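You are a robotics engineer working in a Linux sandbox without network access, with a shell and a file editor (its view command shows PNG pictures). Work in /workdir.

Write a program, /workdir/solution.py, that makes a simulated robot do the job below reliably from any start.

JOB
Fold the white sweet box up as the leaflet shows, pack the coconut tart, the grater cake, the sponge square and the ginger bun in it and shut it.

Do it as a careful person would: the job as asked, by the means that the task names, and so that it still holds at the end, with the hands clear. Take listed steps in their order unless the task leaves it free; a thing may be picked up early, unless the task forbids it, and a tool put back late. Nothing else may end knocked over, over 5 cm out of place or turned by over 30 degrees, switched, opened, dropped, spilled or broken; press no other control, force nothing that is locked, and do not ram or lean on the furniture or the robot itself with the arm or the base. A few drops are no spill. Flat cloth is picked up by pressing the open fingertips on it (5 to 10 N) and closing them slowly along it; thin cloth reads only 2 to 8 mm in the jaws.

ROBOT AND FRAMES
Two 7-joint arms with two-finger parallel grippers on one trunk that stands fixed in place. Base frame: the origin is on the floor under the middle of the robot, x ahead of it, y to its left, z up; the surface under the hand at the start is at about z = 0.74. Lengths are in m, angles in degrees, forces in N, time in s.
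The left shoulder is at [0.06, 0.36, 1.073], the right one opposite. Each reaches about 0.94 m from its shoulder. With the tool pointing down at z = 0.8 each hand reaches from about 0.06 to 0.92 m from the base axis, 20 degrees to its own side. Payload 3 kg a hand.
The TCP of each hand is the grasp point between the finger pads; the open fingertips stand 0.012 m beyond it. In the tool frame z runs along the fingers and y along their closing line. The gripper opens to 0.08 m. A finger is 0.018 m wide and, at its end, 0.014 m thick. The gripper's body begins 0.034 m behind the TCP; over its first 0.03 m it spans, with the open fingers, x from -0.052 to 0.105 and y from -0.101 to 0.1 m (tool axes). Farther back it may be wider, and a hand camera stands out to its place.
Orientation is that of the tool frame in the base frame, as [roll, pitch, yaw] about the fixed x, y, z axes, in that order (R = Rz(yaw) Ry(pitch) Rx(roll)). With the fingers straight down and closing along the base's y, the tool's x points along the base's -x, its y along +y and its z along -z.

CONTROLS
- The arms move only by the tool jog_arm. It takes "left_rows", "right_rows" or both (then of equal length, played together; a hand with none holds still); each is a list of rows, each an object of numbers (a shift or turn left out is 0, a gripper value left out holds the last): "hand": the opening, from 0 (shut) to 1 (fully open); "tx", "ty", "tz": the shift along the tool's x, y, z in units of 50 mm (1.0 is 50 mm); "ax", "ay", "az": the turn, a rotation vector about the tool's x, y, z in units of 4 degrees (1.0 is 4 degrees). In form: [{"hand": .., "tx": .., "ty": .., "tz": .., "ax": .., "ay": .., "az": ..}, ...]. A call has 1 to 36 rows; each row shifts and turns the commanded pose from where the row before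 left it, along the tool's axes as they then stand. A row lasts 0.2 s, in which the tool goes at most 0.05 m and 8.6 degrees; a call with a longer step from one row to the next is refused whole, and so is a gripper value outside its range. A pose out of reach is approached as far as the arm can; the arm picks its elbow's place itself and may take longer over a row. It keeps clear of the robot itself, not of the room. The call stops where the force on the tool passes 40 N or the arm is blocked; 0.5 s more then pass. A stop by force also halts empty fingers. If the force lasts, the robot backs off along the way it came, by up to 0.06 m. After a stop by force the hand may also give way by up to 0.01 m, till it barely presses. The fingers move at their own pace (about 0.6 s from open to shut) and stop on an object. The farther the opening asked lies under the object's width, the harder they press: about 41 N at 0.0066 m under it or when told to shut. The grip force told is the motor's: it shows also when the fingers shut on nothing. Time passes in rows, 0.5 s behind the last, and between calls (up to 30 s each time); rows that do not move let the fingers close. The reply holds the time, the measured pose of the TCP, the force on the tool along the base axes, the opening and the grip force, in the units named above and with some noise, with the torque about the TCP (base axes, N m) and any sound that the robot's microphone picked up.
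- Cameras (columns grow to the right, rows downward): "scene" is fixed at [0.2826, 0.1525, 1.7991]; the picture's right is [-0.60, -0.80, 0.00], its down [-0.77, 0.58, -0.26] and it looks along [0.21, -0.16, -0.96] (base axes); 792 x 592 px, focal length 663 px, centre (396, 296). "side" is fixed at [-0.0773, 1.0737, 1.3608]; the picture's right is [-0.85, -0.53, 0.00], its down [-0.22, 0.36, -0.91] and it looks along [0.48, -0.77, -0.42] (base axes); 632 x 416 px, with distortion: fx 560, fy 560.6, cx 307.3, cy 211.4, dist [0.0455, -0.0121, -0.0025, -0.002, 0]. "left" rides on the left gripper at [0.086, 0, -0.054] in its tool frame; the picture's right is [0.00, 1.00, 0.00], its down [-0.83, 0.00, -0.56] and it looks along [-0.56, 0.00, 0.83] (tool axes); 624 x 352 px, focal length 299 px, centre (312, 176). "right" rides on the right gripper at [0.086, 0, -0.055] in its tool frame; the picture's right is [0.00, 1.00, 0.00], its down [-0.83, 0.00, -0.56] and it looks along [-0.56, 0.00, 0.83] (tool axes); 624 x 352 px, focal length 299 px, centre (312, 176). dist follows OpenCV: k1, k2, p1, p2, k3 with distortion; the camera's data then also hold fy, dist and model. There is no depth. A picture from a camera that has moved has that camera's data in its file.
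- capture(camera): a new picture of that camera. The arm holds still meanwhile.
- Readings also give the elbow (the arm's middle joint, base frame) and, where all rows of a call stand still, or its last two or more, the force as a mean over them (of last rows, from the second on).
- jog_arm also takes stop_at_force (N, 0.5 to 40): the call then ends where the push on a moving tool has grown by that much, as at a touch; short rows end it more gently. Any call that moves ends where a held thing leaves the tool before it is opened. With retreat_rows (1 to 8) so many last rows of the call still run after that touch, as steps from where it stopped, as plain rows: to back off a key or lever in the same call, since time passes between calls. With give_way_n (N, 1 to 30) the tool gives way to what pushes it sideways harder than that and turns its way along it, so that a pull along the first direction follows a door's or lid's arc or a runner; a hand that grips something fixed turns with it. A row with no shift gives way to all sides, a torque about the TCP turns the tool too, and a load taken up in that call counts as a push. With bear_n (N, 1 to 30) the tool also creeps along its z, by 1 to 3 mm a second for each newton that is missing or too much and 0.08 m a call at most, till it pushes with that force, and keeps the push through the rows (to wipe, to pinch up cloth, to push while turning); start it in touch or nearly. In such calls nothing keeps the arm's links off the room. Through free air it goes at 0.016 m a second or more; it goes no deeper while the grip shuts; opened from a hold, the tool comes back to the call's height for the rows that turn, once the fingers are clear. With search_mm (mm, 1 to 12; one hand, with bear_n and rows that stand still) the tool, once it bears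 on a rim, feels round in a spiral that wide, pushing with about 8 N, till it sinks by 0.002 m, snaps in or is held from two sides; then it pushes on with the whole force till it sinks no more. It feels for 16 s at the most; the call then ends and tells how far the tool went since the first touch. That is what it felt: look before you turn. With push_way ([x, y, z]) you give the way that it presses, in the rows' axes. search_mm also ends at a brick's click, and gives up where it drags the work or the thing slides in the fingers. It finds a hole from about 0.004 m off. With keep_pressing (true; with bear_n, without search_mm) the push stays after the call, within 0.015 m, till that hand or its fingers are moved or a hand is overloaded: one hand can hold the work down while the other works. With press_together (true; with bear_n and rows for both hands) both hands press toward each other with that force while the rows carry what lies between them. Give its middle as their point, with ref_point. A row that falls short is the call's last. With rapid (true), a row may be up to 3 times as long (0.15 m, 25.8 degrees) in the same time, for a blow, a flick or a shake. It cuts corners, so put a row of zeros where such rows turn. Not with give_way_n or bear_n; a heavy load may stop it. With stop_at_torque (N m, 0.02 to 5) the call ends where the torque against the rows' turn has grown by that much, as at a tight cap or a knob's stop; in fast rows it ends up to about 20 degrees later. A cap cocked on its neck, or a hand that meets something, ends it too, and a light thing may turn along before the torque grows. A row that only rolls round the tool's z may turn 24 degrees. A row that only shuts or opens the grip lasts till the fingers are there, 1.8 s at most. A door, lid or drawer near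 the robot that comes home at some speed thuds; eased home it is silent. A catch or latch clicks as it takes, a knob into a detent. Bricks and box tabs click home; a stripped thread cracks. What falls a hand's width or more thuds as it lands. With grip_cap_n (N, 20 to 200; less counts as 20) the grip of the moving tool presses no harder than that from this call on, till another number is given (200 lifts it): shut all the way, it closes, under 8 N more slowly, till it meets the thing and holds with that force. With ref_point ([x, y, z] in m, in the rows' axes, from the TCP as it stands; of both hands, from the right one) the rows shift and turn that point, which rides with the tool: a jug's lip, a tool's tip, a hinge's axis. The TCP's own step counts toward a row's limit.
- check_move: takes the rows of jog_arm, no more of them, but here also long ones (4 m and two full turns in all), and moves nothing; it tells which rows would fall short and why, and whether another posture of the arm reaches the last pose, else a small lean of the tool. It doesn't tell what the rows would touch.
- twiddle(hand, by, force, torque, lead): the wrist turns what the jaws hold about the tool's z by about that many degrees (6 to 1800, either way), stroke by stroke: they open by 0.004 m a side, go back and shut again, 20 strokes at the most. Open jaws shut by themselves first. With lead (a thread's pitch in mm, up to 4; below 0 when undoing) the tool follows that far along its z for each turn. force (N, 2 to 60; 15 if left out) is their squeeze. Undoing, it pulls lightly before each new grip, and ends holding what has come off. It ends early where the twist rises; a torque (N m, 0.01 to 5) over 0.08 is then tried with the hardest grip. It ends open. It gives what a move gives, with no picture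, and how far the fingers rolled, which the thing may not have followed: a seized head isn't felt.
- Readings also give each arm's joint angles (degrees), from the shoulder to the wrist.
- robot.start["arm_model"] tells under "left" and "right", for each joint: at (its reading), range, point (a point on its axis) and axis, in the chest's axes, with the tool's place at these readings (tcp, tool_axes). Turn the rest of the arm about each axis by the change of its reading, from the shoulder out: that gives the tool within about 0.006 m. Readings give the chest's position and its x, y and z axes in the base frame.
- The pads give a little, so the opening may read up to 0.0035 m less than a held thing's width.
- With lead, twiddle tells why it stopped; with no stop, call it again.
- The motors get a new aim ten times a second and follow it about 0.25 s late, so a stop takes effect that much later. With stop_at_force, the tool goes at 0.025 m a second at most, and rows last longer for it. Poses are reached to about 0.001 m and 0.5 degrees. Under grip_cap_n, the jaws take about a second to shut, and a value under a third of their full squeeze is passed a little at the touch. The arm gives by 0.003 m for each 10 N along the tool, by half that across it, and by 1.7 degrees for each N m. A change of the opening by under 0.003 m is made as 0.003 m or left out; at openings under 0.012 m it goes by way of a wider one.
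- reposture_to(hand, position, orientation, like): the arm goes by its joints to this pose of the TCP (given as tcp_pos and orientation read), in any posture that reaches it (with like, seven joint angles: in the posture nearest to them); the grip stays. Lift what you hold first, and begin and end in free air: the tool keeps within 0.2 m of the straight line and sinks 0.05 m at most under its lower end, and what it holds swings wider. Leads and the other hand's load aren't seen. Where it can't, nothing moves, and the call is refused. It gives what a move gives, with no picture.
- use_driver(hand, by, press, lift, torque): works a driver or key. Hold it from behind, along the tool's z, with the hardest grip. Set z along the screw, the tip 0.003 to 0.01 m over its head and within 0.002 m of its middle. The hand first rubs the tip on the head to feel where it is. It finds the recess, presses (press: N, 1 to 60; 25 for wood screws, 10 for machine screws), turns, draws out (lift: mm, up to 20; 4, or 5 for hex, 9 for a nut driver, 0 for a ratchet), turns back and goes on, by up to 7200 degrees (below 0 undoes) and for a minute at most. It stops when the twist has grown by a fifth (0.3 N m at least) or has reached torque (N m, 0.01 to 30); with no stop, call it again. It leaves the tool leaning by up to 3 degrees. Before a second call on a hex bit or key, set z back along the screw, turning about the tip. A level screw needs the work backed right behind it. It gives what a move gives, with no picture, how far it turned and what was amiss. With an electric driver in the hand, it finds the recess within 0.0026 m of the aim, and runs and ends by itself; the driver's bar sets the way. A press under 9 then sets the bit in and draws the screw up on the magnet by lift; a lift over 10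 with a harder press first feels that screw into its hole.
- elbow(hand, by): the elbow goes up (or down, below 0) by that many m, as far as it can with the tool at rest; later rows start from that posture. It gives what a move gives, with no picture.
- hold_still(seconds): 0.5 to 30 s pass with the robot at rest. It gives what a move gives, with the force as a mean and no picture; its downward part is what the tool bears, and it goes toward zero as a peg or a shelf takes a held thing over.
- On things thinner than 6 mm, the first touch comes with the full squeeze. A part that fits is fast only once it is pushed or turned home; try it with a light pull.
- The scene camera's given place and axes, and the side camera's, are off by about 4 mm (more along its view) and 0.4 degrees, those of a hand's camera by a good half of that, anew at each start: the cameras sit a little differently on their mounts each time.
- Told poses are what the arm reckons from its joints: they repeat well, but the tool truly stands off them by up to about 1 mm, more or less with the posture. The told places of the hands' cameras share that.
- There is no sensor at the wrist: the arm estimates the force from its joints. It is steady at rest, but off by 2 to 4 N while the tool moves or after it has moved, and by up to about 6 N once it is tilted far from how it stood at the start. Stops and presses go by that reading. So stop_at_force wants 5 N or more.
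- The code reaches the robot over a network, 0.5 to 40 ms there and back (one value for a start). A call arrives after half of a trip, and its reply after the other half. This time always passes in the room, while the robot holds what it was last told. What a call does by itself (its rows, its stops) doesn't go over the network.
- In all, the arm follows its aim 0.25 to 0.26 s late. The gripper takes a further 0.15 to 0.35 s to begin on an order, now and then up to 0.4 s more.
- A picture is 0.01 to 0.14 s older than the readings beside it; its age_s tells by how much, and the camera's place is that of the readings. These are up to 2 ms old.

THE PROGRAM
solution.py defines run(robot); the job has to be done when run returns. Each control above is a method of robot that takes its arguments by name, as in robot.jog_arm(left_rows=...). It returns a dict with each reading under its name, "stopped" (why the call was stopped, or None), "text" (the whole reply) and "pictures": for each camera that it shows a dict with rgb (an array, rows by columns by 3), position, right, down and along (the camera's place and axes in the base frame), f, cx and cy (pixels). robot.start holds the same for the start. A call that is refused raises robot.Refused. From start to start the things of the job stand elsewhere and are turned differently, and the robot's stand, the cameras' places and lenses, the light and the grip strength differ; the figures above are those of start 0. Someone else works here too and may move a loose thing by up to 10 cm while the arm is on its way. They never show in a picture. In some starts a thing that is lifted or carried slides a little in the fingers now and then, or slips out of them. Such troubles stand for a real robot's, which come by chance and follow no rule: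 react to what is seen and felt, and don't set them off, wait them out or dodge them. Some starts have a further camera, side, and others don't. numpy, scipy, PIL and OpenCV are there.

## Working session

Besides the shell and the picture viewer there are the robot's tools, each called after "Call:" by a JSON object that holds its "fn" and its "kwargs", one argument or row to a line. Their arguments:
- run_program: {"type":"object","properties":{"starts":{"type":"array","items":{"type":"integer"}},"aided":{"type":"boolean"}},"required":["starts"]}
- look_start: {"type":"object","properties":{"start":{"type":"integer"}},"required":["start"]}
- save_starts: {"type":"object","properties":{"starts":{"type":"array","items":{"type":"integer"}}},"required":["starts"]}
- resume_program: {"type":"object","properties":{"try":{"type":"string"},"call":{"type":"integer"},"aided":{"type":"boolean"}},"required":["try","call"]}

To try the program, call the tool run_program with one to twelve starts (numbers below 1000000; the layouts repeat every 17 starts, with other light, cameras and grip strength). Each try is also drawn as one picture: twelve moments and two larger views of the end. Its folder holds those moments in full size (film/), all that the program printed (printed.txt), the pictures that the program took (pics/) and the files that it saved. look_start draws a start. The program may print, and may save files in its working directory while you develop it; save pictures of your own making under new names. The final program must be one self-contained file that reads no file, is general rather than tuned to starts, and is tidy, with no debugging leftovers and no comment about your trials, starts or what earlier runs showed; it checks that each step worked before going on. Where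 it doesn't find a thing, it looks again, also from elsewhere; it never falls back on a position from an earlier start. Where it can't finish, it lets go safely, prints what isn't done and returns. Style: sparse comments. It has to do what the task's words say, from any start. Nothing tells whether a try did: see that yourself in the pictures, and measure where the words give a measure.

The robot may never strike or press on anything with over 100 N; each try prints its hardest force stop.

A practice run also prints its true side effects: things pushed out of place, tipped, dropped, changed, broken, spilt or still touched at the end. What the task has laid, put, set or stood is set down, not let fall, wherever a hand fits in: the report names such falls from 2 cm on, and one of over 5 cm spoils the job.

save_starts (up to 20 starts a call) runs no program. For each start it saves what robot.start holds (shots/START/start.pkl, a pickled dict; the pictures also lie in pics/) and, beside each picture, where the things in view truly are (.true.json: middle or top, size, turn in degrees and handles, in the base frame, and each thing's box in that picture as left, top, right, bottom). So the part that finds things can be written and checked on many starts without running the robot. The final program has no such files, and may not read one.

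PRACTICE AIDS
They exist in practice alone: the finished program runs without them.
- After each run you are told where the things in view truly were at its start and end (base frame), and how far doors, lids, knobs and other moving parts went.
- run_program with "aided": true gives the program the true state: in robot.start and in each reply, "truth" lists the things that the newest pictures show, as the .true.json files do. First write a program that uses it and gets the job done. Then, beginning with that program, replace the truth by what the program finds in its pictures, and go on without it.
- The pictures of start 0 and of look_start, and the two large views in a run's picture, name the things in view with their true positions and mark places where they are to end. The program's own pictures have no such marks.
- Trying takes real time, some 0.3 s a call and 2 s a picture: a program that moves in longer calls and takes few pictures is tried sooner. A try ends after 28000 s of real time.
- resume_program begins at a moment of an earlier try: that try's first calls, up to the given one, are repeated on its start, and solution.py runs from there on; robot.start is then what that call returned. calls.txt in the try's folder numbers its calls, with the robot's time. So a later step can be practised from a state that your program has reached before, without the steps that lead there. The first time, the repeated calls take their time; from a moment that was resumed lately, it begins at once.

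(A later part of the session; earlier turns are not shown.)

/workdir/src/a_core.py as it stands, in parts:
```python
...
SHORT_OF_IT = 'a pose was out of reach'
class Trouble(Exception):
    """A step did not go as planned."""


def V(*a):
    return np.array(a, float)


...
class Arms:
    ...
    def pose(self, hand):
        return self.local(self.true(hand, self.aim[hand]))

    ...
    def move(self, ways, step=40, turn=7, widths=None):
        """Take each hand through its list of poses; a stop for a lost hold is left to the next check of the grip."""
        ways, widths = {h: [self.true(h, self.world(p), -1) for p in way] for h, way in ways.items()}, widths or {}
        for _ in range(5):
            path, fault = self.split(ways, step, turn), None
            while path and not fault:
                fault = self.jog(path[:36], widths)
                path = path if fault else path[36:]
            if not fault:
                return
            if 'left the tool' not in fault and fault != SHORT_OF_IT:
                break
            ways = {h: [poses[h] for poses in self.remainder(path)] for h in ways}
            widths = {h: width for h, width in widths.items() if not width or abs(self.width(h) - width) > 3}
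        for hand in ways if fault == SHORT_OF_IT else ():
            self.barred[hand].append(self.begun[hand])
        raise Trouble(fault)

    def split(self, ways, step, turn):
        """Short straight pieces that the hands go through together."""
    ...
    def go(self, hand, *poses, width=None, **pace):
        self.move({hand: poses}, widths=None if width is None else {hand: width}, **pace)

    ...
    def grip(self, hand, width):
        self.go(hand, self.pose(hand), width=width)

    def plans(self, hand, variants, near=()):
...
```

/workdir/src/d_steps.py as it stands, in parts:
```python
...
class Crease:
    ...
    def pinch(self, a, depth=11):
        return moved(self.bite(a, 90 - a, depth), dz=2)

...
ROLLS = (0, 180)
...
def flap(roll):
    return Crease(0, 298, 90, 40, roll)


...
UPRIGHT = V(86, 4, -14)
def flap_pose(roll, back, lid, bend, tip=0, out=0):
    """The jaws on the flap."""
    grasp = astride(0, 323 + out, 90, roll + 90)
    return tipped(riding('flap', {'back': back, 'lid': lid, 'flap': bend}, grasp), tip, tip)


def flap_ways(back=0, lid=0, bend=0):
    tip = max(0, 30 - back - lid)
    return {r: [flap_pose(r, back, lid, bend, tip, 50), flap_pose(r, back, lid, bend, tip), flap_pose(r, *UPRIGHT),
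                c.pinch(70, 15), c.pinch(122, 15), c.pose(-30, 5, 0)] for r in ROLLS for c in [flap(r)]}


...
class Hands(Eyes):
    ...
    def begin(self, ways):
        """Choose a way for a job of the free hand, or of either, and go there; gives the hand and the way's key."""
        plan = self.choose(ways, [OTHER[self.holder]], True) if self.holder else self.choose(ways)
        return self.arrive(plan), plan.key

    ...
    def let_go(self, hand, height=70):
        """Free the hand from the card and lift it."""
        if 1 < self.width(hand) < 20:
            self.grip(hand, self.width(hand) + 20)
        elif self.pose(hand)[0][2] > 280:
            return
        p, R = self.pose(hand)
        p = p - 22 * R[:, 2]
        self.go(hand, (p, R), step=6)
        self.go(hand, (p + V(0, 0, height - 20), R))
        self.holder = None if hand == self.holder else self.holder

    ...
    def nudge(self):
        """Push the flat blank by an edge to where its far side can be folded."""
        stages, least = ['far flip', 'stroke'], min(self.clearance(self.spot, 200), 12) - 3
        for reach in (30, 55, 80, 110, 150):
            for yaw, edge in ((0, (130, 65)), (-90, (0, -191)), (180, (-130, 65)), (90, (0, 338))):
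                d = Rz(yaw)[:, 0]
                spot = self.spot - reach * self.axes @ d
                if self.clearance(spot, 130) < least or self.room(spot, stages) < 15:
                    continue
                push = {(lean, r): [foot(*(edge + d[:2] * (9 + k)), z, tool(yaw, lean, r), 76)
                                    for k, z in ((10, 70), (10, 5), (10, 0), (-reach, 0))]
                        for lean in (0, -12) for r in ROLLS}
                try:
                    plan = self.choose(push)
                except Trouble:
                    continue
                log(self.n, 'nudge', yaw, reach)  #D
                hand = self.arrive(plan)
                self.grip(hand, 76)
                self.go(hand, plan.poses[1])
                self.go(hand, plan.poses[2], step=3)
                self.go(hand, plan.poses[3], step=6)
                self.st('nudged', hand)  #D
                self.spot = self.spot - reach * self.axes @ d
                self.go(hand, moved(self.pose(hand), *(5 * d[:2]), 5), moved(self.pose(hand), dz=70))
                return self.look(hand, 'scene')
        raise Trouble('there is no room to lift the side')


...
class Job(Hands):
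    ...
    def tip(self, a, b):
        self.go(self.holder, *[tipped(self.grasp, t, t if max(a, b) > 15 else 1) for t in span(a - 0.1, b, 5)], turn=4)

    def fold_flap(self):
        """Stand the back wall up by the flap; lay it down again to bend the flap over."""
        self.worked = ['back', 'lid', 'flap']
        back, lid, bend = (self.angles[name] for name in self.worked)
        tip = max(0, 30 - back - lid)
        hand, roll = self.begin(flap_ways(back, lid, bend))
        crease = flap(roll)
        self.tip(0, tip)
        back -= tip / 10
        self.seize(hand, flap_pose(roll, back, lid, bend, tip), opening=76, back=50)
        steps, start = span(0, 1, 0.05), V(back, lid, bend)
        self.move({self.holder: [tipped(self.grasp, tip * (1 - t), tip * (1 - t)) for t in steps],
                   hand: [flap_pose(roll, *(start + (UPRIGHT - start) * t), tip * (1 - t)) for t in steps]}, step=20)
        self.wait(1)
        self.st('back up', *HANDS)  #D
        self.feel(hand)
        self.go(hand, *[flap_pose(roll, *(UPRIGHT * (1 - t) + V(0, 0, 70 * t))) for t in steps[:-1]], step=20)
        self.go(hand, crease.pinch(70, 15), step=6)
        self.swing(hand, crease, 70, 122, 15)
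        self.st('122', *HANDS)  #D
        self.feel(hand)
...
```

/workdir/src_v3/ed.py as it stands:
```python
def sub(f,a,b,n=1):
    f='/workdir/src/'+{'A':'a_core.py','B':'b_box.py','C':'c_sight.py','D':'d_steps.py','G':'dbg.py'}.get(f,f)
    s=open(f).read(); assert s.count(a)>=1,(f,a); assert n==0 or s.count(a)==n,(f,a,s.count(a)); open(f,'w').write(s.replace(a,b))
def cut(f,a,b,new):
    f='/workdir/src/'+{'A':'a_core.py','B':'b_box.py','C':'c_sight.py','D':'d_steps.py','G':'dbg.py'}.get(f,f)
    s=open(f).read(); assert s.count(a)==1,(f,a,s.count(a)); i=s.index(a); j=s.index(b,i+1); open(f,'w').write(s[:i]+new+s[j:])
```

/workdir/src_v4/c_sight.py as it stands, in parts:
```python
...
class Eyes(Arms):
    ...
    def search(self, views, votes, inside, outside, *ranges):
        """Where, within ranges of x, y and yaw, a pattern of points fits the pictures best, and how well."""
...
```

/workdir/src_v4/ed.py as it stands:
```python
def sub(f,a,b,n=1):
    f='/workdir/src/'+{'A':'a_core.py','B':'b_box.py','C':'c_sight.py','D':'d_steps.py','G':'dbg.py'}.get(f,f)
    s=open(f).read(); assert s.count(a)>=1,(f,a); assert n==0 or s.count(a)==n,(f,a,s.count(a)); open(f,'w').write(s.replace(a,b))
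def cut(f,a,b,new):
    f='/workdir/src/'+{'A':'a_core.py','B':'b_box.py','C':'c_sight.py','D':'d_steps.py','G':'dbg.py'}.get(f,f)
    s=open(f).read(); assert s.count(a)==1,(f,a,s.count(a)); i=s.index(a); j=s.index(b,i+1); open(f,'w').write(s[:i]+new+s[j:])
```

```bash
cd /workdir; PYTHONPATH=src python - <<'E'
from ed import *
sub('A','''    """A step did not go as planned."""
''','''    """A step did not go as planned."""


class OutOfReach(Trouble):
    """An arm fell short of a pose."""
''')
sub('A','''        for hand in ways if fault == SHORT_OF_IT else ():
            self.barred[hand].append(self.begun[hand])
        raise Trouble(fault)
''','''        if fault != SHORT_OF_IT:
            raise Trouble(fault)
        for hand in ways:
            self.barred[hand].append(self.begun[hand])
        raise OutOfReach(fault)
''')
sub('A','''        self.go(hand, self.pose(hand), width=width)
''','''        with suppress(OutOfReach):
            self.go(hand, self.pose(hand), width=width)
''')
sub('D','''        self.go(hand, (p, R), step=6)
        self.go(hand, (p + V(0, 0, height - 20), R))
''','''        for rise, step in ((0, 6), (height - 20, 40)):
            with suppress(OutOfReach):
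                self.go(hand, (p + V(0, 0, rise), R), step=step)
''')
sub('D','''        raise Trouble('there is no room to lift the side')
''','')
sub('D','''    tip = max(0, 30 - back - lid)
    return {r: [flap_pose(r, back, lid, bend, tip, 50), flap_pose(r, back, lid, bend, tip), flap_pose(r, *UPRIGHT),
                c.pinch(70, 15), c.pinch(122, 15), c.pose(-30, 5, 0)] for r in ROLLS for c in [flap(r)]}
''','''    return {r: [flap_pose(r, back, lid, bend, tip, 50), flap_pose(r, back, lid, bend, tip), flap_pose(r, *UPRIGHT),
                c.pinch(70, 15), c.pinch(122, 15), c.pose(-30, 5, 0)] for r in ROLLS for c in [flap(r)]}
''')
sub('D',"def flap_ways(back=0, lid=0, bend=0):","def flap_ways(back=-3, lid=0, bend=0, tip=30):")
sub('D','''        hand, roll = self.begin(flap_ways(back, lid, bend))
        crease = flap(roll)
        self.tip(0, tip)
        back -= tip / 10
''','''        back -= tip / 10
        hand, roll = self.begin(flap_ways(back, lid, bend, tip))
        crease = flap(roll)
        self.tip(0, tip)
''')
E
sed -n '/^SWEETS/,$p' src/c_sight.py | sed -n '1,12p'; sed -n '/def find_board/,$p' src/c_sight.py; ls runs/157_start106/pics | tail -40 | tr '\n' ' '
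```

```text
SWEETS = {'coconut tart': (prism(disc(20.5), 19, 19), BROWN, (55, 48.6, 45.5), (34, 36)),
          'grater cake': (prism(oblong(43, 43), 17, 20), ['pink'], (50, 43.8, 40), (-34, 36)),
          'sponge square': (prism(oblong(45.5, 45.5), 0, 19), ['yellow'], (51, 44.9, 41.8), (34, -32)),
          'ginger bun': (np.vstack([prism(disc(25.5), 0, 12), prism(disc(21), 20, 20)]), BROWN,
                         (55, 48.6, 45.5), (-34, -32))}


class View:
    """A picture whose pixels are sorted by hue.

    fix holds the camera's shift and turn and its arm's joint offsets, casts the table's hue in its pictures so far."""

    def find_board(self, views):
        inside = grid((-38, 0, 38), np.linspace(-154, 154, 14), [12])
        outside = np.vstack([grid((-60, 60), np.linspace(-150, 150, 14), [3]),
                             grid((-30, 0, 30), (-195, -175, 175, 195), [3])])
        (x, y, yaw), score = self.search(views, ballot(views, 'wood', 'pink', 'yellow', *BROWN), inside, outside,
                                         (self.top[0] + 40, 900), (-500, 250), (0, 180))
        if score > 0.4:
            self.things['board'] = V(x, y, self.table + 6), Rz(yaw), V(47.5, 162.5, 6)
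        return score > 0.4

    def find_top(self, views):
        """Note the table's near edge and its two ends; much of the top may be covered, and its legs show beside it."""
        def votes(x, y):
            P = grid(x, y, [self.table]).reshape(len(x), len(y), 3)
            return np.array([view.read(view.votes('table'), view.project(P)[0]) for view in views])

        x, y = np.arange(150, 650, 4), np.arange(-800, 1100, 10)
        rows = np.maximum(votes(x, np.arange(-400, 700, 10)), -0.2).sum((0, 2))
        edge = x[np.argmin(np.cumsum(rows))] + 2.0
        bare = y[(votes(edge + np.arange(30, 300, 15), y) > 0).any(0).mean(0) > 0.5]
        if not len(bare):
            raise Trouble('the table was not found')
        self.top = edge, bare.min(), bare.max()

    def in_box(self, point):
        u, v, _ = np.abs(self.axes.T @ (V(*point[:2], self.table) - self.origin))
        return u < 66 and v < 66

    def ground(self, x, y):
        """The height of what a sweet stands on there."""
        on_board = 'board' in self.things and block_gap(V(x, y, self.table + 6), [self.things['board']]) < 0
        return self.table + (3 if self.in_box((x, y)) else 12 if on_board else 0)

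    def find_sweet(self, views, name, around=None):
        """Look for a sweet all over the table, or round a point; notes where it stands and how it is turned."""
        ranges = [(c - 30, c + 30) for c in around[:2]] if around is not None else [(self.top[0], 950), (-600, 600)]
        shape, colours = SWEETS[name][:2]
        inside, outside = prism(disc(13)[::3] + disc(6)[::6], 26, 26)[::2], prism(disc(40)[::2], 26, 26)[::2]
        votes = ballot(views, *colours)

        def masks(spot, size=1.0):
            solid = V(*spot[:2], self.ground(*spot[:2])) + shape * (size, size, 1) @ Rz(spot[2]).T
            return [view.cover([solid]) for view in views]

        def tally(spot, size):
            covered = np.concatenate([vote[mask] for vote, mask in zip(votes, masks(spot, size))])
            return V((covered > 0).sum(), (covered < 0).sum())

        def lead(spot):
            return tally(spot, 1.0) @ (1, -1)

        for _ in range(3):
            spot, score = self.search(views, votes, inside, outside, *ranges, (0, 0))
            if score < 0.55:
                break
            for step in (4, 2, 1, 0.5):
                spot = max((V(*spot[:2], spot[2] + a) for a in np.arange(-4, 5) * 2.5 * step), key=lead)
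                for _ in range(4):
                    spot = max((spot + step * V(*d, 0) for d in ((0, 0), (1, 0), (-1, 0), (0, 1), (0, -1))), key=lead)
            own, wide = tally(spot, 1.0), tally(spot, 1.3)
            fill, spill = own[0] / (own.sum() + 1), (wide - own)[0] / ((wide - own).sum() + 1)
            log('  find', name, spot, round(score, 2), round(fill, 2), round(spill, 2))  #D
            if colours is not BROWN or fill > 0.78 and spill < 0.35:
                point, turn = V(*spot[:2], self.ground(*spot[:2])), spot[2] * (colours is not BROWN)
                self.sweets[name], self.things[name] = (point, turn), (point + (0, 0, 10), Rz(turn), V(23, 23, 10))
                return True
            votes = [np.where(mask, -1, vote) for vote, mask in zip(votes, masks(spot, 1.5))]
        return False
856_scene.json 856_scene.png 857_left.json 857_left.png 858_right.json 858_right.png 862_right.json 862_right.png 865_scene.json 865_scene.png 866_left.json 866_left.png 867_right.json 867_right.png 871_right.json 871_right.png 874_scene.json 874_scene.png 875_left.json 875_left.png 876_right.json 876_right.png 880_right.json 880_right.png 883_scene.json 883_scene.png 884_left.json 884_left.png 885_right.json 885_right.png 889_right.json 889_right.png 892_scene.json 892_scene.png 893_left.json 893_left.png 894_right.json 894_right.png 898_right.json 898_right.png 
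```

```bash
cd /workdir; python - <<'E'
import cv2,numpy as np
d='runs/157_start106/pics/'
import glob
fs=sorted(glob.glob(d+'*.png'),key=lambda f:int(f.split('/')[-1].split('_')[0]))
print([f.split('/')[-1] for f in fs[-62:-40]])
a=cv2.imread(d+'898_right.png'); b=cv2.imread(d+'889_right.png'); c=cv2.imread(d+'892_scene.png')[120:472,130:754]
e=[f for f in fs if 'left' in f][-2]; e=cv2.imread(e)
cv2.imwrite('/tmp/m.png',np.vstack([np.hstack([a,b]),np.hstack([c,e])]))
E
grep -h -A12 "== pack coconut" runs/157_start63/log.txt | sed -E 's/(LB|RB|LF|RF|IW|WT|FW|LS|RS)\??=[0-9.-]+ //g' | cut -c1-170 | head -40; grep -c "held thing left" runs/157_*/log.txt
```

```text
['756_scene.png', '758_left.png', '762_right.png', '765_scene.png', '766_left.png', '767_right.png', '770_right.png', '773_scene.png', '774_left.png', '775_right.png', '779_right.png', '782_scene.png', '783_left.png', '784_right.png', '788_right.png', '791_scene.png', '792_left.png', '793_right.png', '797_right.png', '800_scene.png', '801_left.png', '802_right.png']
480 == pack coconut tart t=694
480 plan r (np.float64(-19.606029466850163), 0, 45) room 56
  find coconut tart [ 630.5 -201.5  -47.5] 1.0 1.0 0.13
483 sweet ('coconut tart', array([ -42.2, -326.9,   12. ]), array([-1.5,  0.5]), 35, 0.762, 0)
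  find coconut tart [ 629.5 -201.5  -59.2] 1.0 1.0 0.17
491 take 55 55.199999999999996 0.03333333333333333
492 jog_arm TEXT [] STOP stopped in row 1 (right hand): the held thing left the tool; the commanded pose is now the measured one
497 take 48.6 49.0 7.766666666666667
500 keep 48.7 3.266666666666667
504 keep 49.0 0.03333333333333333
509 TROUBLE the coconut tart is not between the jaws
509 halt l[135. 349. 180.] e[-0.3 -0.2  0.6] w0.0/34 r[ -42. -327.  110.] e[ 0.   0.  -0.2] w63.0/0 BW?=44 FL=100 RW=61 LID=20 LW=61 box[ 0.2 -0.7  1. ] 0 t0
514 repost left [-43.9  -5.    8.7 124.9   0.9  55.1 -35.5] [-35.  -5.   0. 125.   0.  55. -35.]
--
522 == pack coconut tart t=749
523 repost right [ 14.8   1.9 -11.6 118.7   0.5  57.1 -31.8] [  0.6   1.7   2.8 119.   -0.3  56.9 -31.3]
  find ginger bun [429. -63. -57.] 1.0 0.94 0.0
  find sponge square [ 498.  -109.   -38.8] 1.0 0.9 0.0
  find grater cake [ 566.  -155.5  -30. ] 1.0 0.85 0.0
  find coconut tart [436.5 -57.  -62. ] 1.0 1.0 0.7
  find coconut tart [ 632.  -203.5  -72.5] 1.0 0.97 0.03
527 plan r (np.float64(-19.827513591431817), 0, 45) room 56
  find coconut tart [ 630.5 -201.   -45. ] 1.0 1.0 0.11
530 sweet ('coconut tart', array([ -44.7, -326.1,   12. ]), array([-1.5,  0. ]), 34, 0.762, 0)
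  find coconut tart [ 629.5 -201.   -56.2] 1.0 1.0 0.11
538 take 55 55.199999999999996 0.06666666666666667
543 take 48.6 47.0 2.766666666666667
runs/157_start102/log.txt:2
runs/157_start103/log.txt:2
runs/157_start105/log.txt:2
runs/157_start106/log.txt:4
runs/157_start108/log.txt:0
runs/157_start109/log.txt:2
runs/157_start56/log.txt:3
runs/157_start63/log.txt:2
```

View /tmp/m.png

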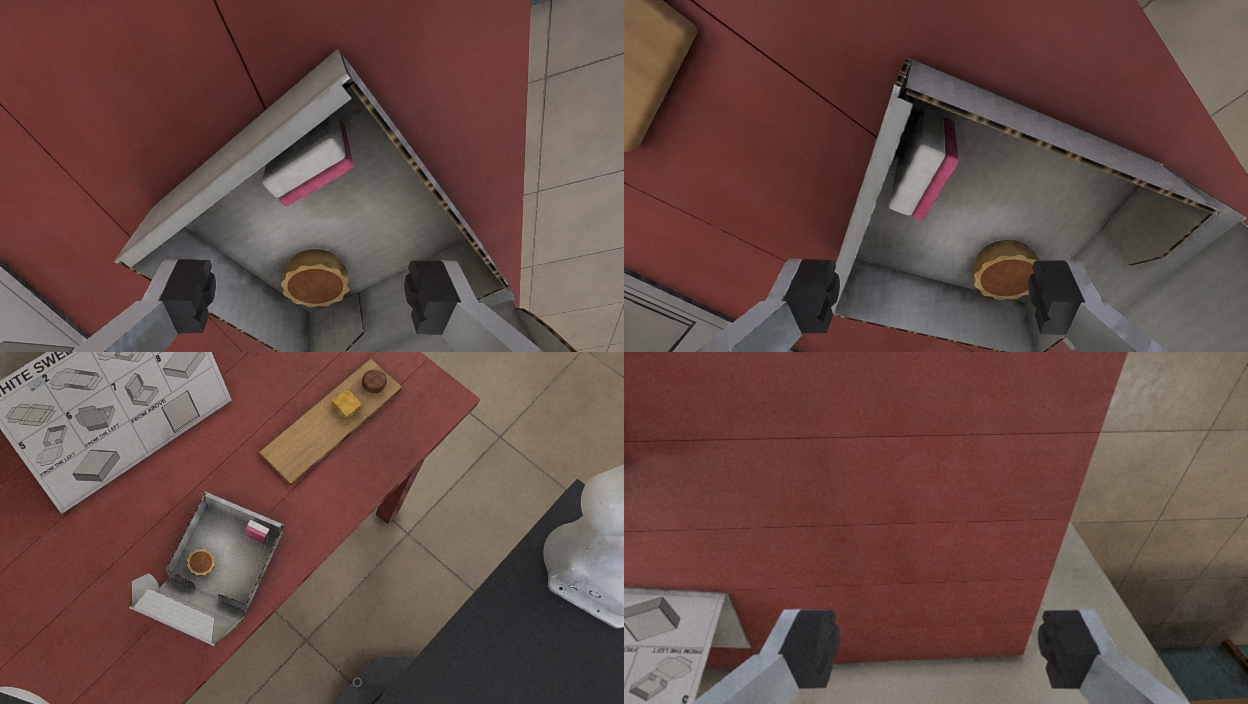

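```bash
cd /workdir; python - <<'E'
import re,glob,collections
rows=collections.defaultdict(list)
for f in sorted(glob.glob('runs/1[2-5]*/log.txt')):
    cur=None
    for l in open(f):
        m=re.match(r'\d+ == pack (.*) t=',l)
        if m: name=m[1]; cur=[f.split('/')[1].replace('start','')]; rows[name].append(cur); continue
        if l.split()[1:2]==['==']: cur=None
        if cur is None: continue
        w=l.split()
        if w[1:2]==['take'] and float(w[2])<50: cur.append('%s>%.1f/%.1f'%(w[2],float(w[3]),float(w[4])))
        if w[1:2]==['keep']: cur.append('%.1f'%float(w[3]))
        if 'left the tool' in l: cur.append('L'+re.search(r'row (\d+)',l)[1])
for n,r in rows.items():
    print(n,len(r))
    print(' | '.join(' '.join(c) for c in r[-26:] if len(c)>1))
E
```

```text
coconut tart 36
130_31 L1 48.6>47.8/1.5 1.4 1.5 1.8 | 130_32 L1 48.6>48.6/1.7 1.4 1.6 2.0 | 130_33 48.6>49.2/1.0 1.3 1.1 1.5 | 130_34 48.6>48.8/1.6 1.4 1.8 1.7 | 130_36 48.6>49.0/1.1 1.8 1.2 1.3 | 130_37 48.6>48.7/1.1 1.0 0.9 1.2 | 130_38 48.6>48.8/1.0 1.2 L1 1.3 1.1 | 130_39 48.6>48.8/1.0 0.9 L1 1.0 1.0 | 130_40 48.6>49.0/0.9 1.2 1.3 1.0 | 131_41 L1 48.6>49.1/0.5 45.5>45.6/2.6 2.6 L1 2.5 2.8 | 131_43 L1 48.6>48.5/1.1 1.2 1.5 1.0 | 131_46 48.6>48.7/1.2 1.3 L2 1.1 1.1 | 146_33 48.6>49.2/1.4 1.8 1.7 1.5 | 147_57 48.6>48.6/1.1 0.9 L1 0.9 1.2 | 148_56 48.6>48.6/1.2 1.0 L1 1.5 1.1 | 149_56 L1 48.6>48.5/1.1 1.1 1.3 1.5 | 152_60 48.6>48.5/1.2 0.9 L1 1.0 0.8 | 152_68 48.6>48.8/0.7 0.8 L1 0.9 0.7 | 157_102 48.6>48.3/0.9 0.9 L1 1.1 1.1 | 157_103 48.6>48.8/1.5 1.4 L1 1.1 1.5 | 157_105 48.6>48.6/1.1 1.3 L3 1.1 1.2 | 157_106 48.6>49.0/1.1 1.2 L4 1.3 1.3 | 157_109 48.6>48.6/1.0 1.2 L1 1.1 1.0 | 157_56 48.6>48.6/1.5 1.5 L1 0.9 1.4 | 157_63 L1 48.6>49.0/7.8 3.3 0.0 | 157_63 48.6>47.0/2.8 3.1 3.0 2.0
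grater cake 40
130_36 43.8>45.6/3.4 3.8 4.1 3.2 | 130_37 43.8>43.8/0.1 40>41.2/3.5 3.6 L4 0.1 | 130_37 43.8>44.4/1.6 1.4 3.6 4.2 | 130_38 43.8>43.7/0.0 L1 40>40.0/0.9 1.0 4.1 2.8 | 130_39 43.8>43.7/0.1 40>41.3/3.9 4.8 4.5 3.9 | 130_40 43.8>44.8/2.9 3.2 3.6 3.8 | 131_41 43.8>43.7/0.1 40>40.6/4.1 4.2 4.4 4.0 | 131_43 43.8>44.4/3.1 2.9 3.4 3.5 | 131_46 43.8>43.9/0.1 40>41.2/2.4 1.8 3.0 3.6 | 146_33 43.8>44.0/0.1 40>41.8/4.0 3.9 3.6 3.6 | 147_57 43.8>42.9/4.4 4.3 4.1 1.8 | 147_57 43.8>44.0/2.4 1.7 2.3 2.5 | 148_56 43.8>43.6/0.1 40>40.0/1.9 1.6 4.5 3.1 | 149_56 43.8>43.4/0.0 40>40.7/4.0 4.1 4.2 3.9 | 152_60 43.8>44.5/2.8 3.4 3.4 3.7 | 152_68 43.8>43.8/0.1 40>41.4/3.6 3.6 4.3 4.1 | 157_102 43.8>43.5/0.1 40>38.8/2.4 1.6 1.7 1.9 | 157_103 43.8>43.8/0.0 40>41.3/4.0 4.0 4.3 4.2 | 157_105 43.8>43.7/0.1 40>41.4/3.4 3.2 3.9 3.4 | 157_106 43.8>44.0/0.3 L1 L1 40>41.4/3.8 4.2 4.0 L16 0.1 | 157_109 43.8>43.6/0.1 40>41.0/3.6 2.7 3.2 4.4 | 157_56 43.8>43.4/0.0 40>40.7/3.9 4.4 4.2 3.7 | 157_63 43.8>44.0/3.7 3.4 4.1 3.9
sponge square 35
130_30 L1 44.9>43.9/1.7 1.1 1.8 1.5 | 130_31 44.9>46.2/3.9 4.6 L1 0.1 | 130_31 44.9>44.0/0.8 1.1 1.1 1.6 | 130_32 44.9>44.5/4.0 3.2 4.0 3.4 | 130_33 44.9>44.6/0.1 41.8>43.2/2.7 3.9 4.1 3.9 | 130_34 44.9>44.8/0.0 L1 41.8>42.6/3.5 3.8 4.7 4.3 | 130_36 44.9>46.3/3.7 3.4 3.7 4.1 | 130_37 44.9>45.2/0.0 41.8>42.0/2.1 2.1 2.5 3.5 | 130_38 44.9>44.5/0.1 41.8>42.8/3.5 3.4 3.8 4.7 | 130_39 44.9>43.7/1.4 1.6 1.6 1.5 | 130_40 44.9>45.9/2.2 3.2 4.2 4.3 | 131_41 44.9>43.7/3.0 2.8 4.2 3.4 | 131_43 44.9>44.6/4.4 4.2 4.2 3.6 | 131_46 44.9>45.8/3.3 3.8 3.8 4.1 | 146_33 44.9>44.8/0.0 L1 41.8>43.2/4.6 4.5 4.6 4.1 L3 | 147_57 44.9>45.1/1.0 0.7 3.8 3.0 | 148_56 44.9>45.0/2.6 2.5 3.4 3.5 | 149_56 44.9>45.6/3.7 3.6 3.3 3.3 | 152_60 L1 44.9>45.2/2.7 2.8 3.5 2.9 | 152_68 44.9>44.9/0.0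 41.8>42.1/0.7 1.0 0.9 2.0 | 157_102 44.9>44.5/0.1 41.8>42.5/3.1 3.1 3.2 3.9 | 157_103 44.9>45.4/0.1 41.8>42.8/3.8 3.9 4.4 4.3 | 157_105 44.9>45.2/0.9 0.8 0.9 0.7 | 157_109 44.9>45.7/2.4 2.5 2.1 3.3 | 157_56 L1 44.9>44.8/1.1 1.4 4.0 4.4 | 157_63 44.9>45.9/4.4 3.6 3.3 4.7
ginger bun 34
130_29 L1 48.6>48.8/1.0 0.9 1.1 1.0 | 130_30 L1 48.6>48.3/1.4 1.3 0.9 0.8 | 130_31 L1 48.6>49.1/2.9 1.4 0.9 0.6 | 130_32 L1 48.6>48.6/1.2 0.9 0.9 0.9 | 130_33 48.6>48.8/0.7 0.7 0.7 0.5 L1 | 130_34 48.6>48.8/0.9 0.9 L1 0.8 0.8 | 130_36 48.6>48.7/0.8 1.2 L1 0.8 0.8 | 130_37 L1 48.6>48.4/0.9 1.0 1.2 0.9 | 130_38 48.6>48.8/1.1 0.9 1.0 1.0 | 130_39 48.6>48.8/1.1 1.1 L1 1.1 1.0 | 130_40 48.6>49.0/2.9 1.1 1.1 1.4 | 131_41 48.6>48.8/1.0 0.9 L1 1.0 1.1 | 131_43 L1 48.6>48.5/1.0 0.8 0.8 1.0 | 131_46 48.6>48.9/0.9 0.8 0.8 0.7 | 146_33 48.6>48.8/0.8 0.5 L1 1.0 0.7 | 147_57 48.6>48.9/1.0 0.9 0.9 0.8 | 148_56 L1 48.6>48.6/1.0 0.9 1.4 1.0 | 149_56 L1 48.6>47.8/1.4 1.3 1.4 1.3 | 152_60 48.6>48.8/1.1 1.1 L1 0.9 1.0 | 152_68 48.6>48.8/1.3 1.1 1.1 1.2 | 157_102 L1 48.6>48.6/0.7 0.8 0.9 0.5 | 157_103 48.6>48.7/1.0 0.9 L1 1.1 1.3 | 157_105 L1 48.6>48.6/0.9 1.2 1.3 1.2 | 157_109 48.6>48.6/0.6 1.1 L1 0.7 0.7 | 157_56 48.6>48.6/1.4 1.0 L1 1.1 1.1 | 157_63 L1 48.6>48.7/0.8 0.8 0.9 0.8
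```

```bash
cd /workdir; cat src/vl.py; python src/vf.py runs/157_start103 723; sed -n '/def look(/,/def search(/p' src/c_sight.py | head -60
```

```text
# vl.py dir n [k]: redo look n offline and draw it
import sys; sys.path.insert(0,'/workdir/src')
from off import *
def redo(d,n):
    st,vs,loose,T,F=pickle.load(open(f'{d}/look{n}.pkl','rb'))
    b=restore(st); views=b.blind([load_view(b,d,k) for k in vs]); return b,views,loose,T,F
if __name__=='__main__':
    d,n=sys.argv[1],int(sys.argv[2]); b,views,loose,T,F=redo(d,n)
    if 'true' in sys.argv: b.angles.update(T); b.spot=F
    elif 'prior' not in sys.argv:
        try: b.look(views=views,loose=loose)
        except Trouble as t: print(t)
    print(b.spot,F,{k:(round(a),T.get(k)) for k,a in b.angles.items() if abs(a)>2})
    show(b,views,k=float(sys.argv[3]) if len(sys.argv)>3 else 1,cols=2)
(np.float64(212.0), np.int64(-390), np.int64(710)) {'scene': [array([0.6, 0.1]), array([0.6, 0.1], dtype=float32), array([0.6, 0.1], dtype=float32), array([0.7, 0.1], dtype=float32), array([0.7, 0.1], dtype=float32), array([0.7, 0.1], dtype=float32), array([0.7, 0.1], dtype=float32), array([0.7, 0.1], dtype=float32), array([0.7, 0.1], dtype=float32), array([0.6, 0.1], dtype=float32), array([0.6, 0.1], dtype=float32), array([0.6, 0.1], dtype=float32), array([0.6, 0.1], dtype=float32), array([0.6, 0.1], dtype=float32), array([0.6, 0.1], dtype=float32), array([0.6, 0.1], dtype=float32), array([0.6, 0.1], dtype=float32), array([0.6, 0.1], dtype=float32), array([0.6, 0.1], dtype=float32), array([0.6, 0.1], dtype=float32), array([0.6, 0.1], dtype=float32), array([0.6, 0.1], dtype=float32), array([0.6, 0.1], dtype=float32), array([0.6, 0.1], dtype=float32), array([0.6, 0.1], dtype=float32), array([0.7, 0.1], dtype=float32), array([0.6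, 0.1], dtype=float32), array([0.7, 0.1], dtype=float32), array([0.7, 0.1], dtype=float32), array([0.7, 0.1], dtype=float32), array([0.7, 0.1], dtype=float32), array([0.7, 0.1], dtype=float32), array([0.7, 0.1], dtype=float32), array([0.7, 0.1], dtype=float32), array([0.7, 0.1], dtype=float32), array([0.7, 0.1], dtype=float32), array([0.7, 0.1], dtype=float32)], 'left': [array([0.6, 0.1]), array([0.6, 0.1], dtype=float32), array([0.7, 0.1], dtype=float32), array([0.7, 0.1], dtype=float32), array([0.6, 0.1], dtype=float32), array([0.7, 0.1], dtype=float32), array([0.7, 0.1], dtype=float32), array([0.7, 0.1], dtype=float32), array([0.6, 0.1], dtype=float32), array([0.6, 0.1], dtype=float32), array([0.7, 0.1], dtype=float32), array([0.7, 0.1], dtype=float32), array([0.7, 0.1], dtype=float32), array([0.6, 0.1], dtype=float32), array([0.7, 0.1], dtype=float32), array([0.6, 0.1], dtype=float32), array([0.6, 0.1], dtype=float32), array([0.7, 0.1], dtype=float32), array([0.7, 0.1], dtype=float32), array([0.7, 0.1], dtype=float32), array([0.6, 0.1], dtype=float32), array([0.6, 0.1], dtype=float32), array([0.7, 0.1], dtype=float32), array([0.6, 0.1], dtype=float32), array([0.6, 0.1], dtype=float32), array([0.6, 0.1], dtype=float32), array([0.5, 0.1], dtype=float32), array([0.5, 0.1], dtype=float32), array([0.5, 0.1], dtype=float32), array([0.5, 0.1], dtype=float32), array([0.5, 0.1], dtype=float32), array([0.5, 0.1], dtype=float32), array([0.5, 0.1], dtype=float32), array([0.7, 0.2], dtype=float32), array([0.6, 0.1], dtype=float32), array([0.7, 0.2], dtype=float32), array([0.7, 0.1], dtype=float32), array([0.6, 0.1], dtype=float32), array([0.6, 0.1], dtype=float32), array([0.7, 0.1], dtype=float32), array([0.7, 0.2], dtype=float32), array([0.7, 0.1], dtype=float32), array([0.7, 0.1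], dtype=float32), array([0.6, 0.1], dtype=float32), array([0.6, 0.1], dtype=float32), array([0.6, 0.1], dtype=float32)], 'right': [array([0.6, 0.1]), array([0.7, 0.2], dtype=float32), array([0.7, 0.2], dtype=float32), array([0.7, 0.2], dtype=float32), array([0.7, 0.2], dtype=float32), array([0.7, 0.1], dtype=float32), array([0.7, 0.2], dtype=float32), array([0.8, 0.2], dtype=float32), array([0.7, 0.2], dtype=float32), array([0.6, 0.2], dtype=float32), array([0.6, 0.2], dtype=float32), array([0.7, 0.1], dtype=float32), array([0.7, 0.2], dtype=float32), array([0.7, 0.2], dtype=float32), array([0.7, 0.2], dtype=float32), array([0.7, 0.2], dtype=float32), array([0.7, 0.2], dtype=float32), array([0.7, 0.2], dtype=float32), array([0.7, 0.2], dtype=float32), array([0.7, 0.2], dtype=float32), array([0.7, 0.2], dtype=float32), array([0.7, 0.2], dtype=float32), array([0.7, 0.2], dtype=float32), array([0.7, 0.2], dtype=float32), array([0.7, 0.2], dtype=float32), array([0.7, 0.2], dtype=float32), array([0.7, 0.1], dtype=float32), array([0.7, 0.2], dtype=float32), array([0.7, 0.2], dtype=float32), array([0.7, 0.2], dtype=float32), array([0.8, 0.2], dtype=float32), array([0.7, 0.2], dtype=float32), array([0.7, 0.2], dtype=float32), array([0.7, 0.2], dtype=float32), array([0.7, 0.2], dtype=float32), array([0.7, 0.2], dtype=float32), array([0.7, 0.2], dtype=float32), array([0.7, 0.2], dtype=float32), array([0.7, 0.2], dtype=float32), array([0.7, 0.2], dtype=float32), array([0.7, 0.2], dtype=float32), array([0.7, 0.2], dtype=float32), array([0.7, 0.2], dtype=float32), array([0.7, 0.2], dtype=float32), array([0.7, 0.2], dtype=float32), array([0.7, 0.1], dtype=float32), array([0.7, 0.2], dtype=float32), array([0.7, 0.2], dtype=float32), array([0.7, 0.2], dtype=float32), array([0.7, 0.2],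 dtype=float32), array([0.7, 0.2], dtype=float32), array([0.8, 0.2], dtype=float32), array([0.7, 0.2], dtype=float32), array([0.7, 0.2], dtype=float32), array([0.7, 0.2], dtype=float32), array([0.7, 0.2], dtype=float32), array([0.7, 0.2], dtype=float32), array([0.7, 0.2], dtype=float32), array([0.7, 0.2], dtype=float32), array([0.7, 0.2], dtype=float32), array([0.7, 0.2], dtype=float32), array([0.7, 0.2], dtype=float32), array([0.7, 0.2], dtype=float32), array([0.7, 0.1], dtype=float32), array([0.7, 0.2], dtype=float32), array([0.7, 0.2], dtype=float32), array([0.8, 0.2], dtype=float32), array([0.7, 0.1], dtype=float32), array([0.7, 0.2], dtype=float32), array([0.7, 0.2], dtype=float32), array([0.7, 0.2], dtype=float32)]}
0.9900199600798403
right 149 149 0
scene 345 339 0
    def look(self, *cameras, loose=(), views=None):
        """Measure the box, and anew the loose creases; gives how far it is from where it was thought to be."""
        views = views or self.views(*cameras)
        spot, angles = self.spot.copy(), dict(self.angles)
        for attempt in range(3):
            slack = 1.2 if self.holder and not attempt else 20
            if attempt:
                self.spot, self.angles = spot.copy(), dict(angles)
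            if attempt == 2:
                self.search_box(views, *[(x - d, x + d) for x, d in zip(spot, (135, 135, 49))])
            for name in loose if attempt else ():
                self.scan(views, name)
            share = self.fit(views, loose, slack)
            if not attempt and share > 0.7 and loose:
                for name in loose:
                    self.scan(views, name)
                share = self.fit(views, loose, slack)
            if share > 0.7:
                self.doubt = {c: min(8 if c in loose else d, 1 + self.spread[c]) for c, d in self.doubt.items()}
                self.learn(0.3 * (share > 0.85))
                self.note_box()
                return np.linalg.norm((self.spot - spot) * (1, 1, 2))
        self.spot, self.angles = spot, angles
        raise Trouble('the box does not look as it should')

    def expect(self, name, angle, doubt=3.0):
        self.angles[name], self.doubt[name] = angle, doubt
        self.note_box()

    def note_box(self):
        parts = corners(self.angles)
        for name, names in (('lid', LID), ('tray', set(PANELS) - set(LID))):
            P = np.vstack([parts[k] for k in names])
            low, high = P.min(0), P.max(0) + (0, 0, 15)
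            self.things[name] = self.origin + self.axes @ (low + high) / 2, self.axes, (high - low) / 2

    def find_leaflet(self, views):
        up = V(sind(SLOPE), 0, cosd(SLOPE))
        inside = grid([0], np.linspace(-195, 195, 14), [0])[:, None] + np.outer((12, 35, 90, 150), up)
        ends = grid([0], (-226, 226), [0])[:, None] + np.outer(np.linspace(0, 150, 10), up)
        outside = np.vstack([grid([-12], np.linspace(-200, 200, 30), [0]), ends.reshape(-1, 3)])
        (x, y, yaw), score = self.search(views, ballot(views, 'card'), inside.reshape(-1, 3), outside,
                                         (self.top[0] + 250, 1050), (-250, 600), (-35, 35))
        if score > 0.4:
            axes = Rz(yaw) @ Ry(SLOPE)
            self.things['leaflet'] = V(x, y, self.table) + axes @ (20, 0, 150), axes, V(20, 210, 150)
        return score > 0.4

    def find_board(self, views):
        inside = grid((-38, 0, 38), np.linspace(-154, 154, 14), [12])
        outside = np.vstack([grid((-60, 60), np.linspace(-150, 150, 14), [3]),
                             grid((-30, 0, 30), (-195, -175, 175, 195), [3])])
        (x, y, yaw), score = self.search(views, ballot(views, 'wood', 'pink', 'yellow', *BROWN), inside, outside,
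                                         (self.top[0] + 40, 900), (-500, 250), (0, 180))
        if score > 0.4:
            self.things['board'] = V(x, y, self.table + 6), Rz(yaw), V(47.5, 162.5, 6)
        return score > 0.4

    def find_top(self, views):
        """Note the table's near edge and its two ends; much of the top may be covered, and its legs show beside it."""
```

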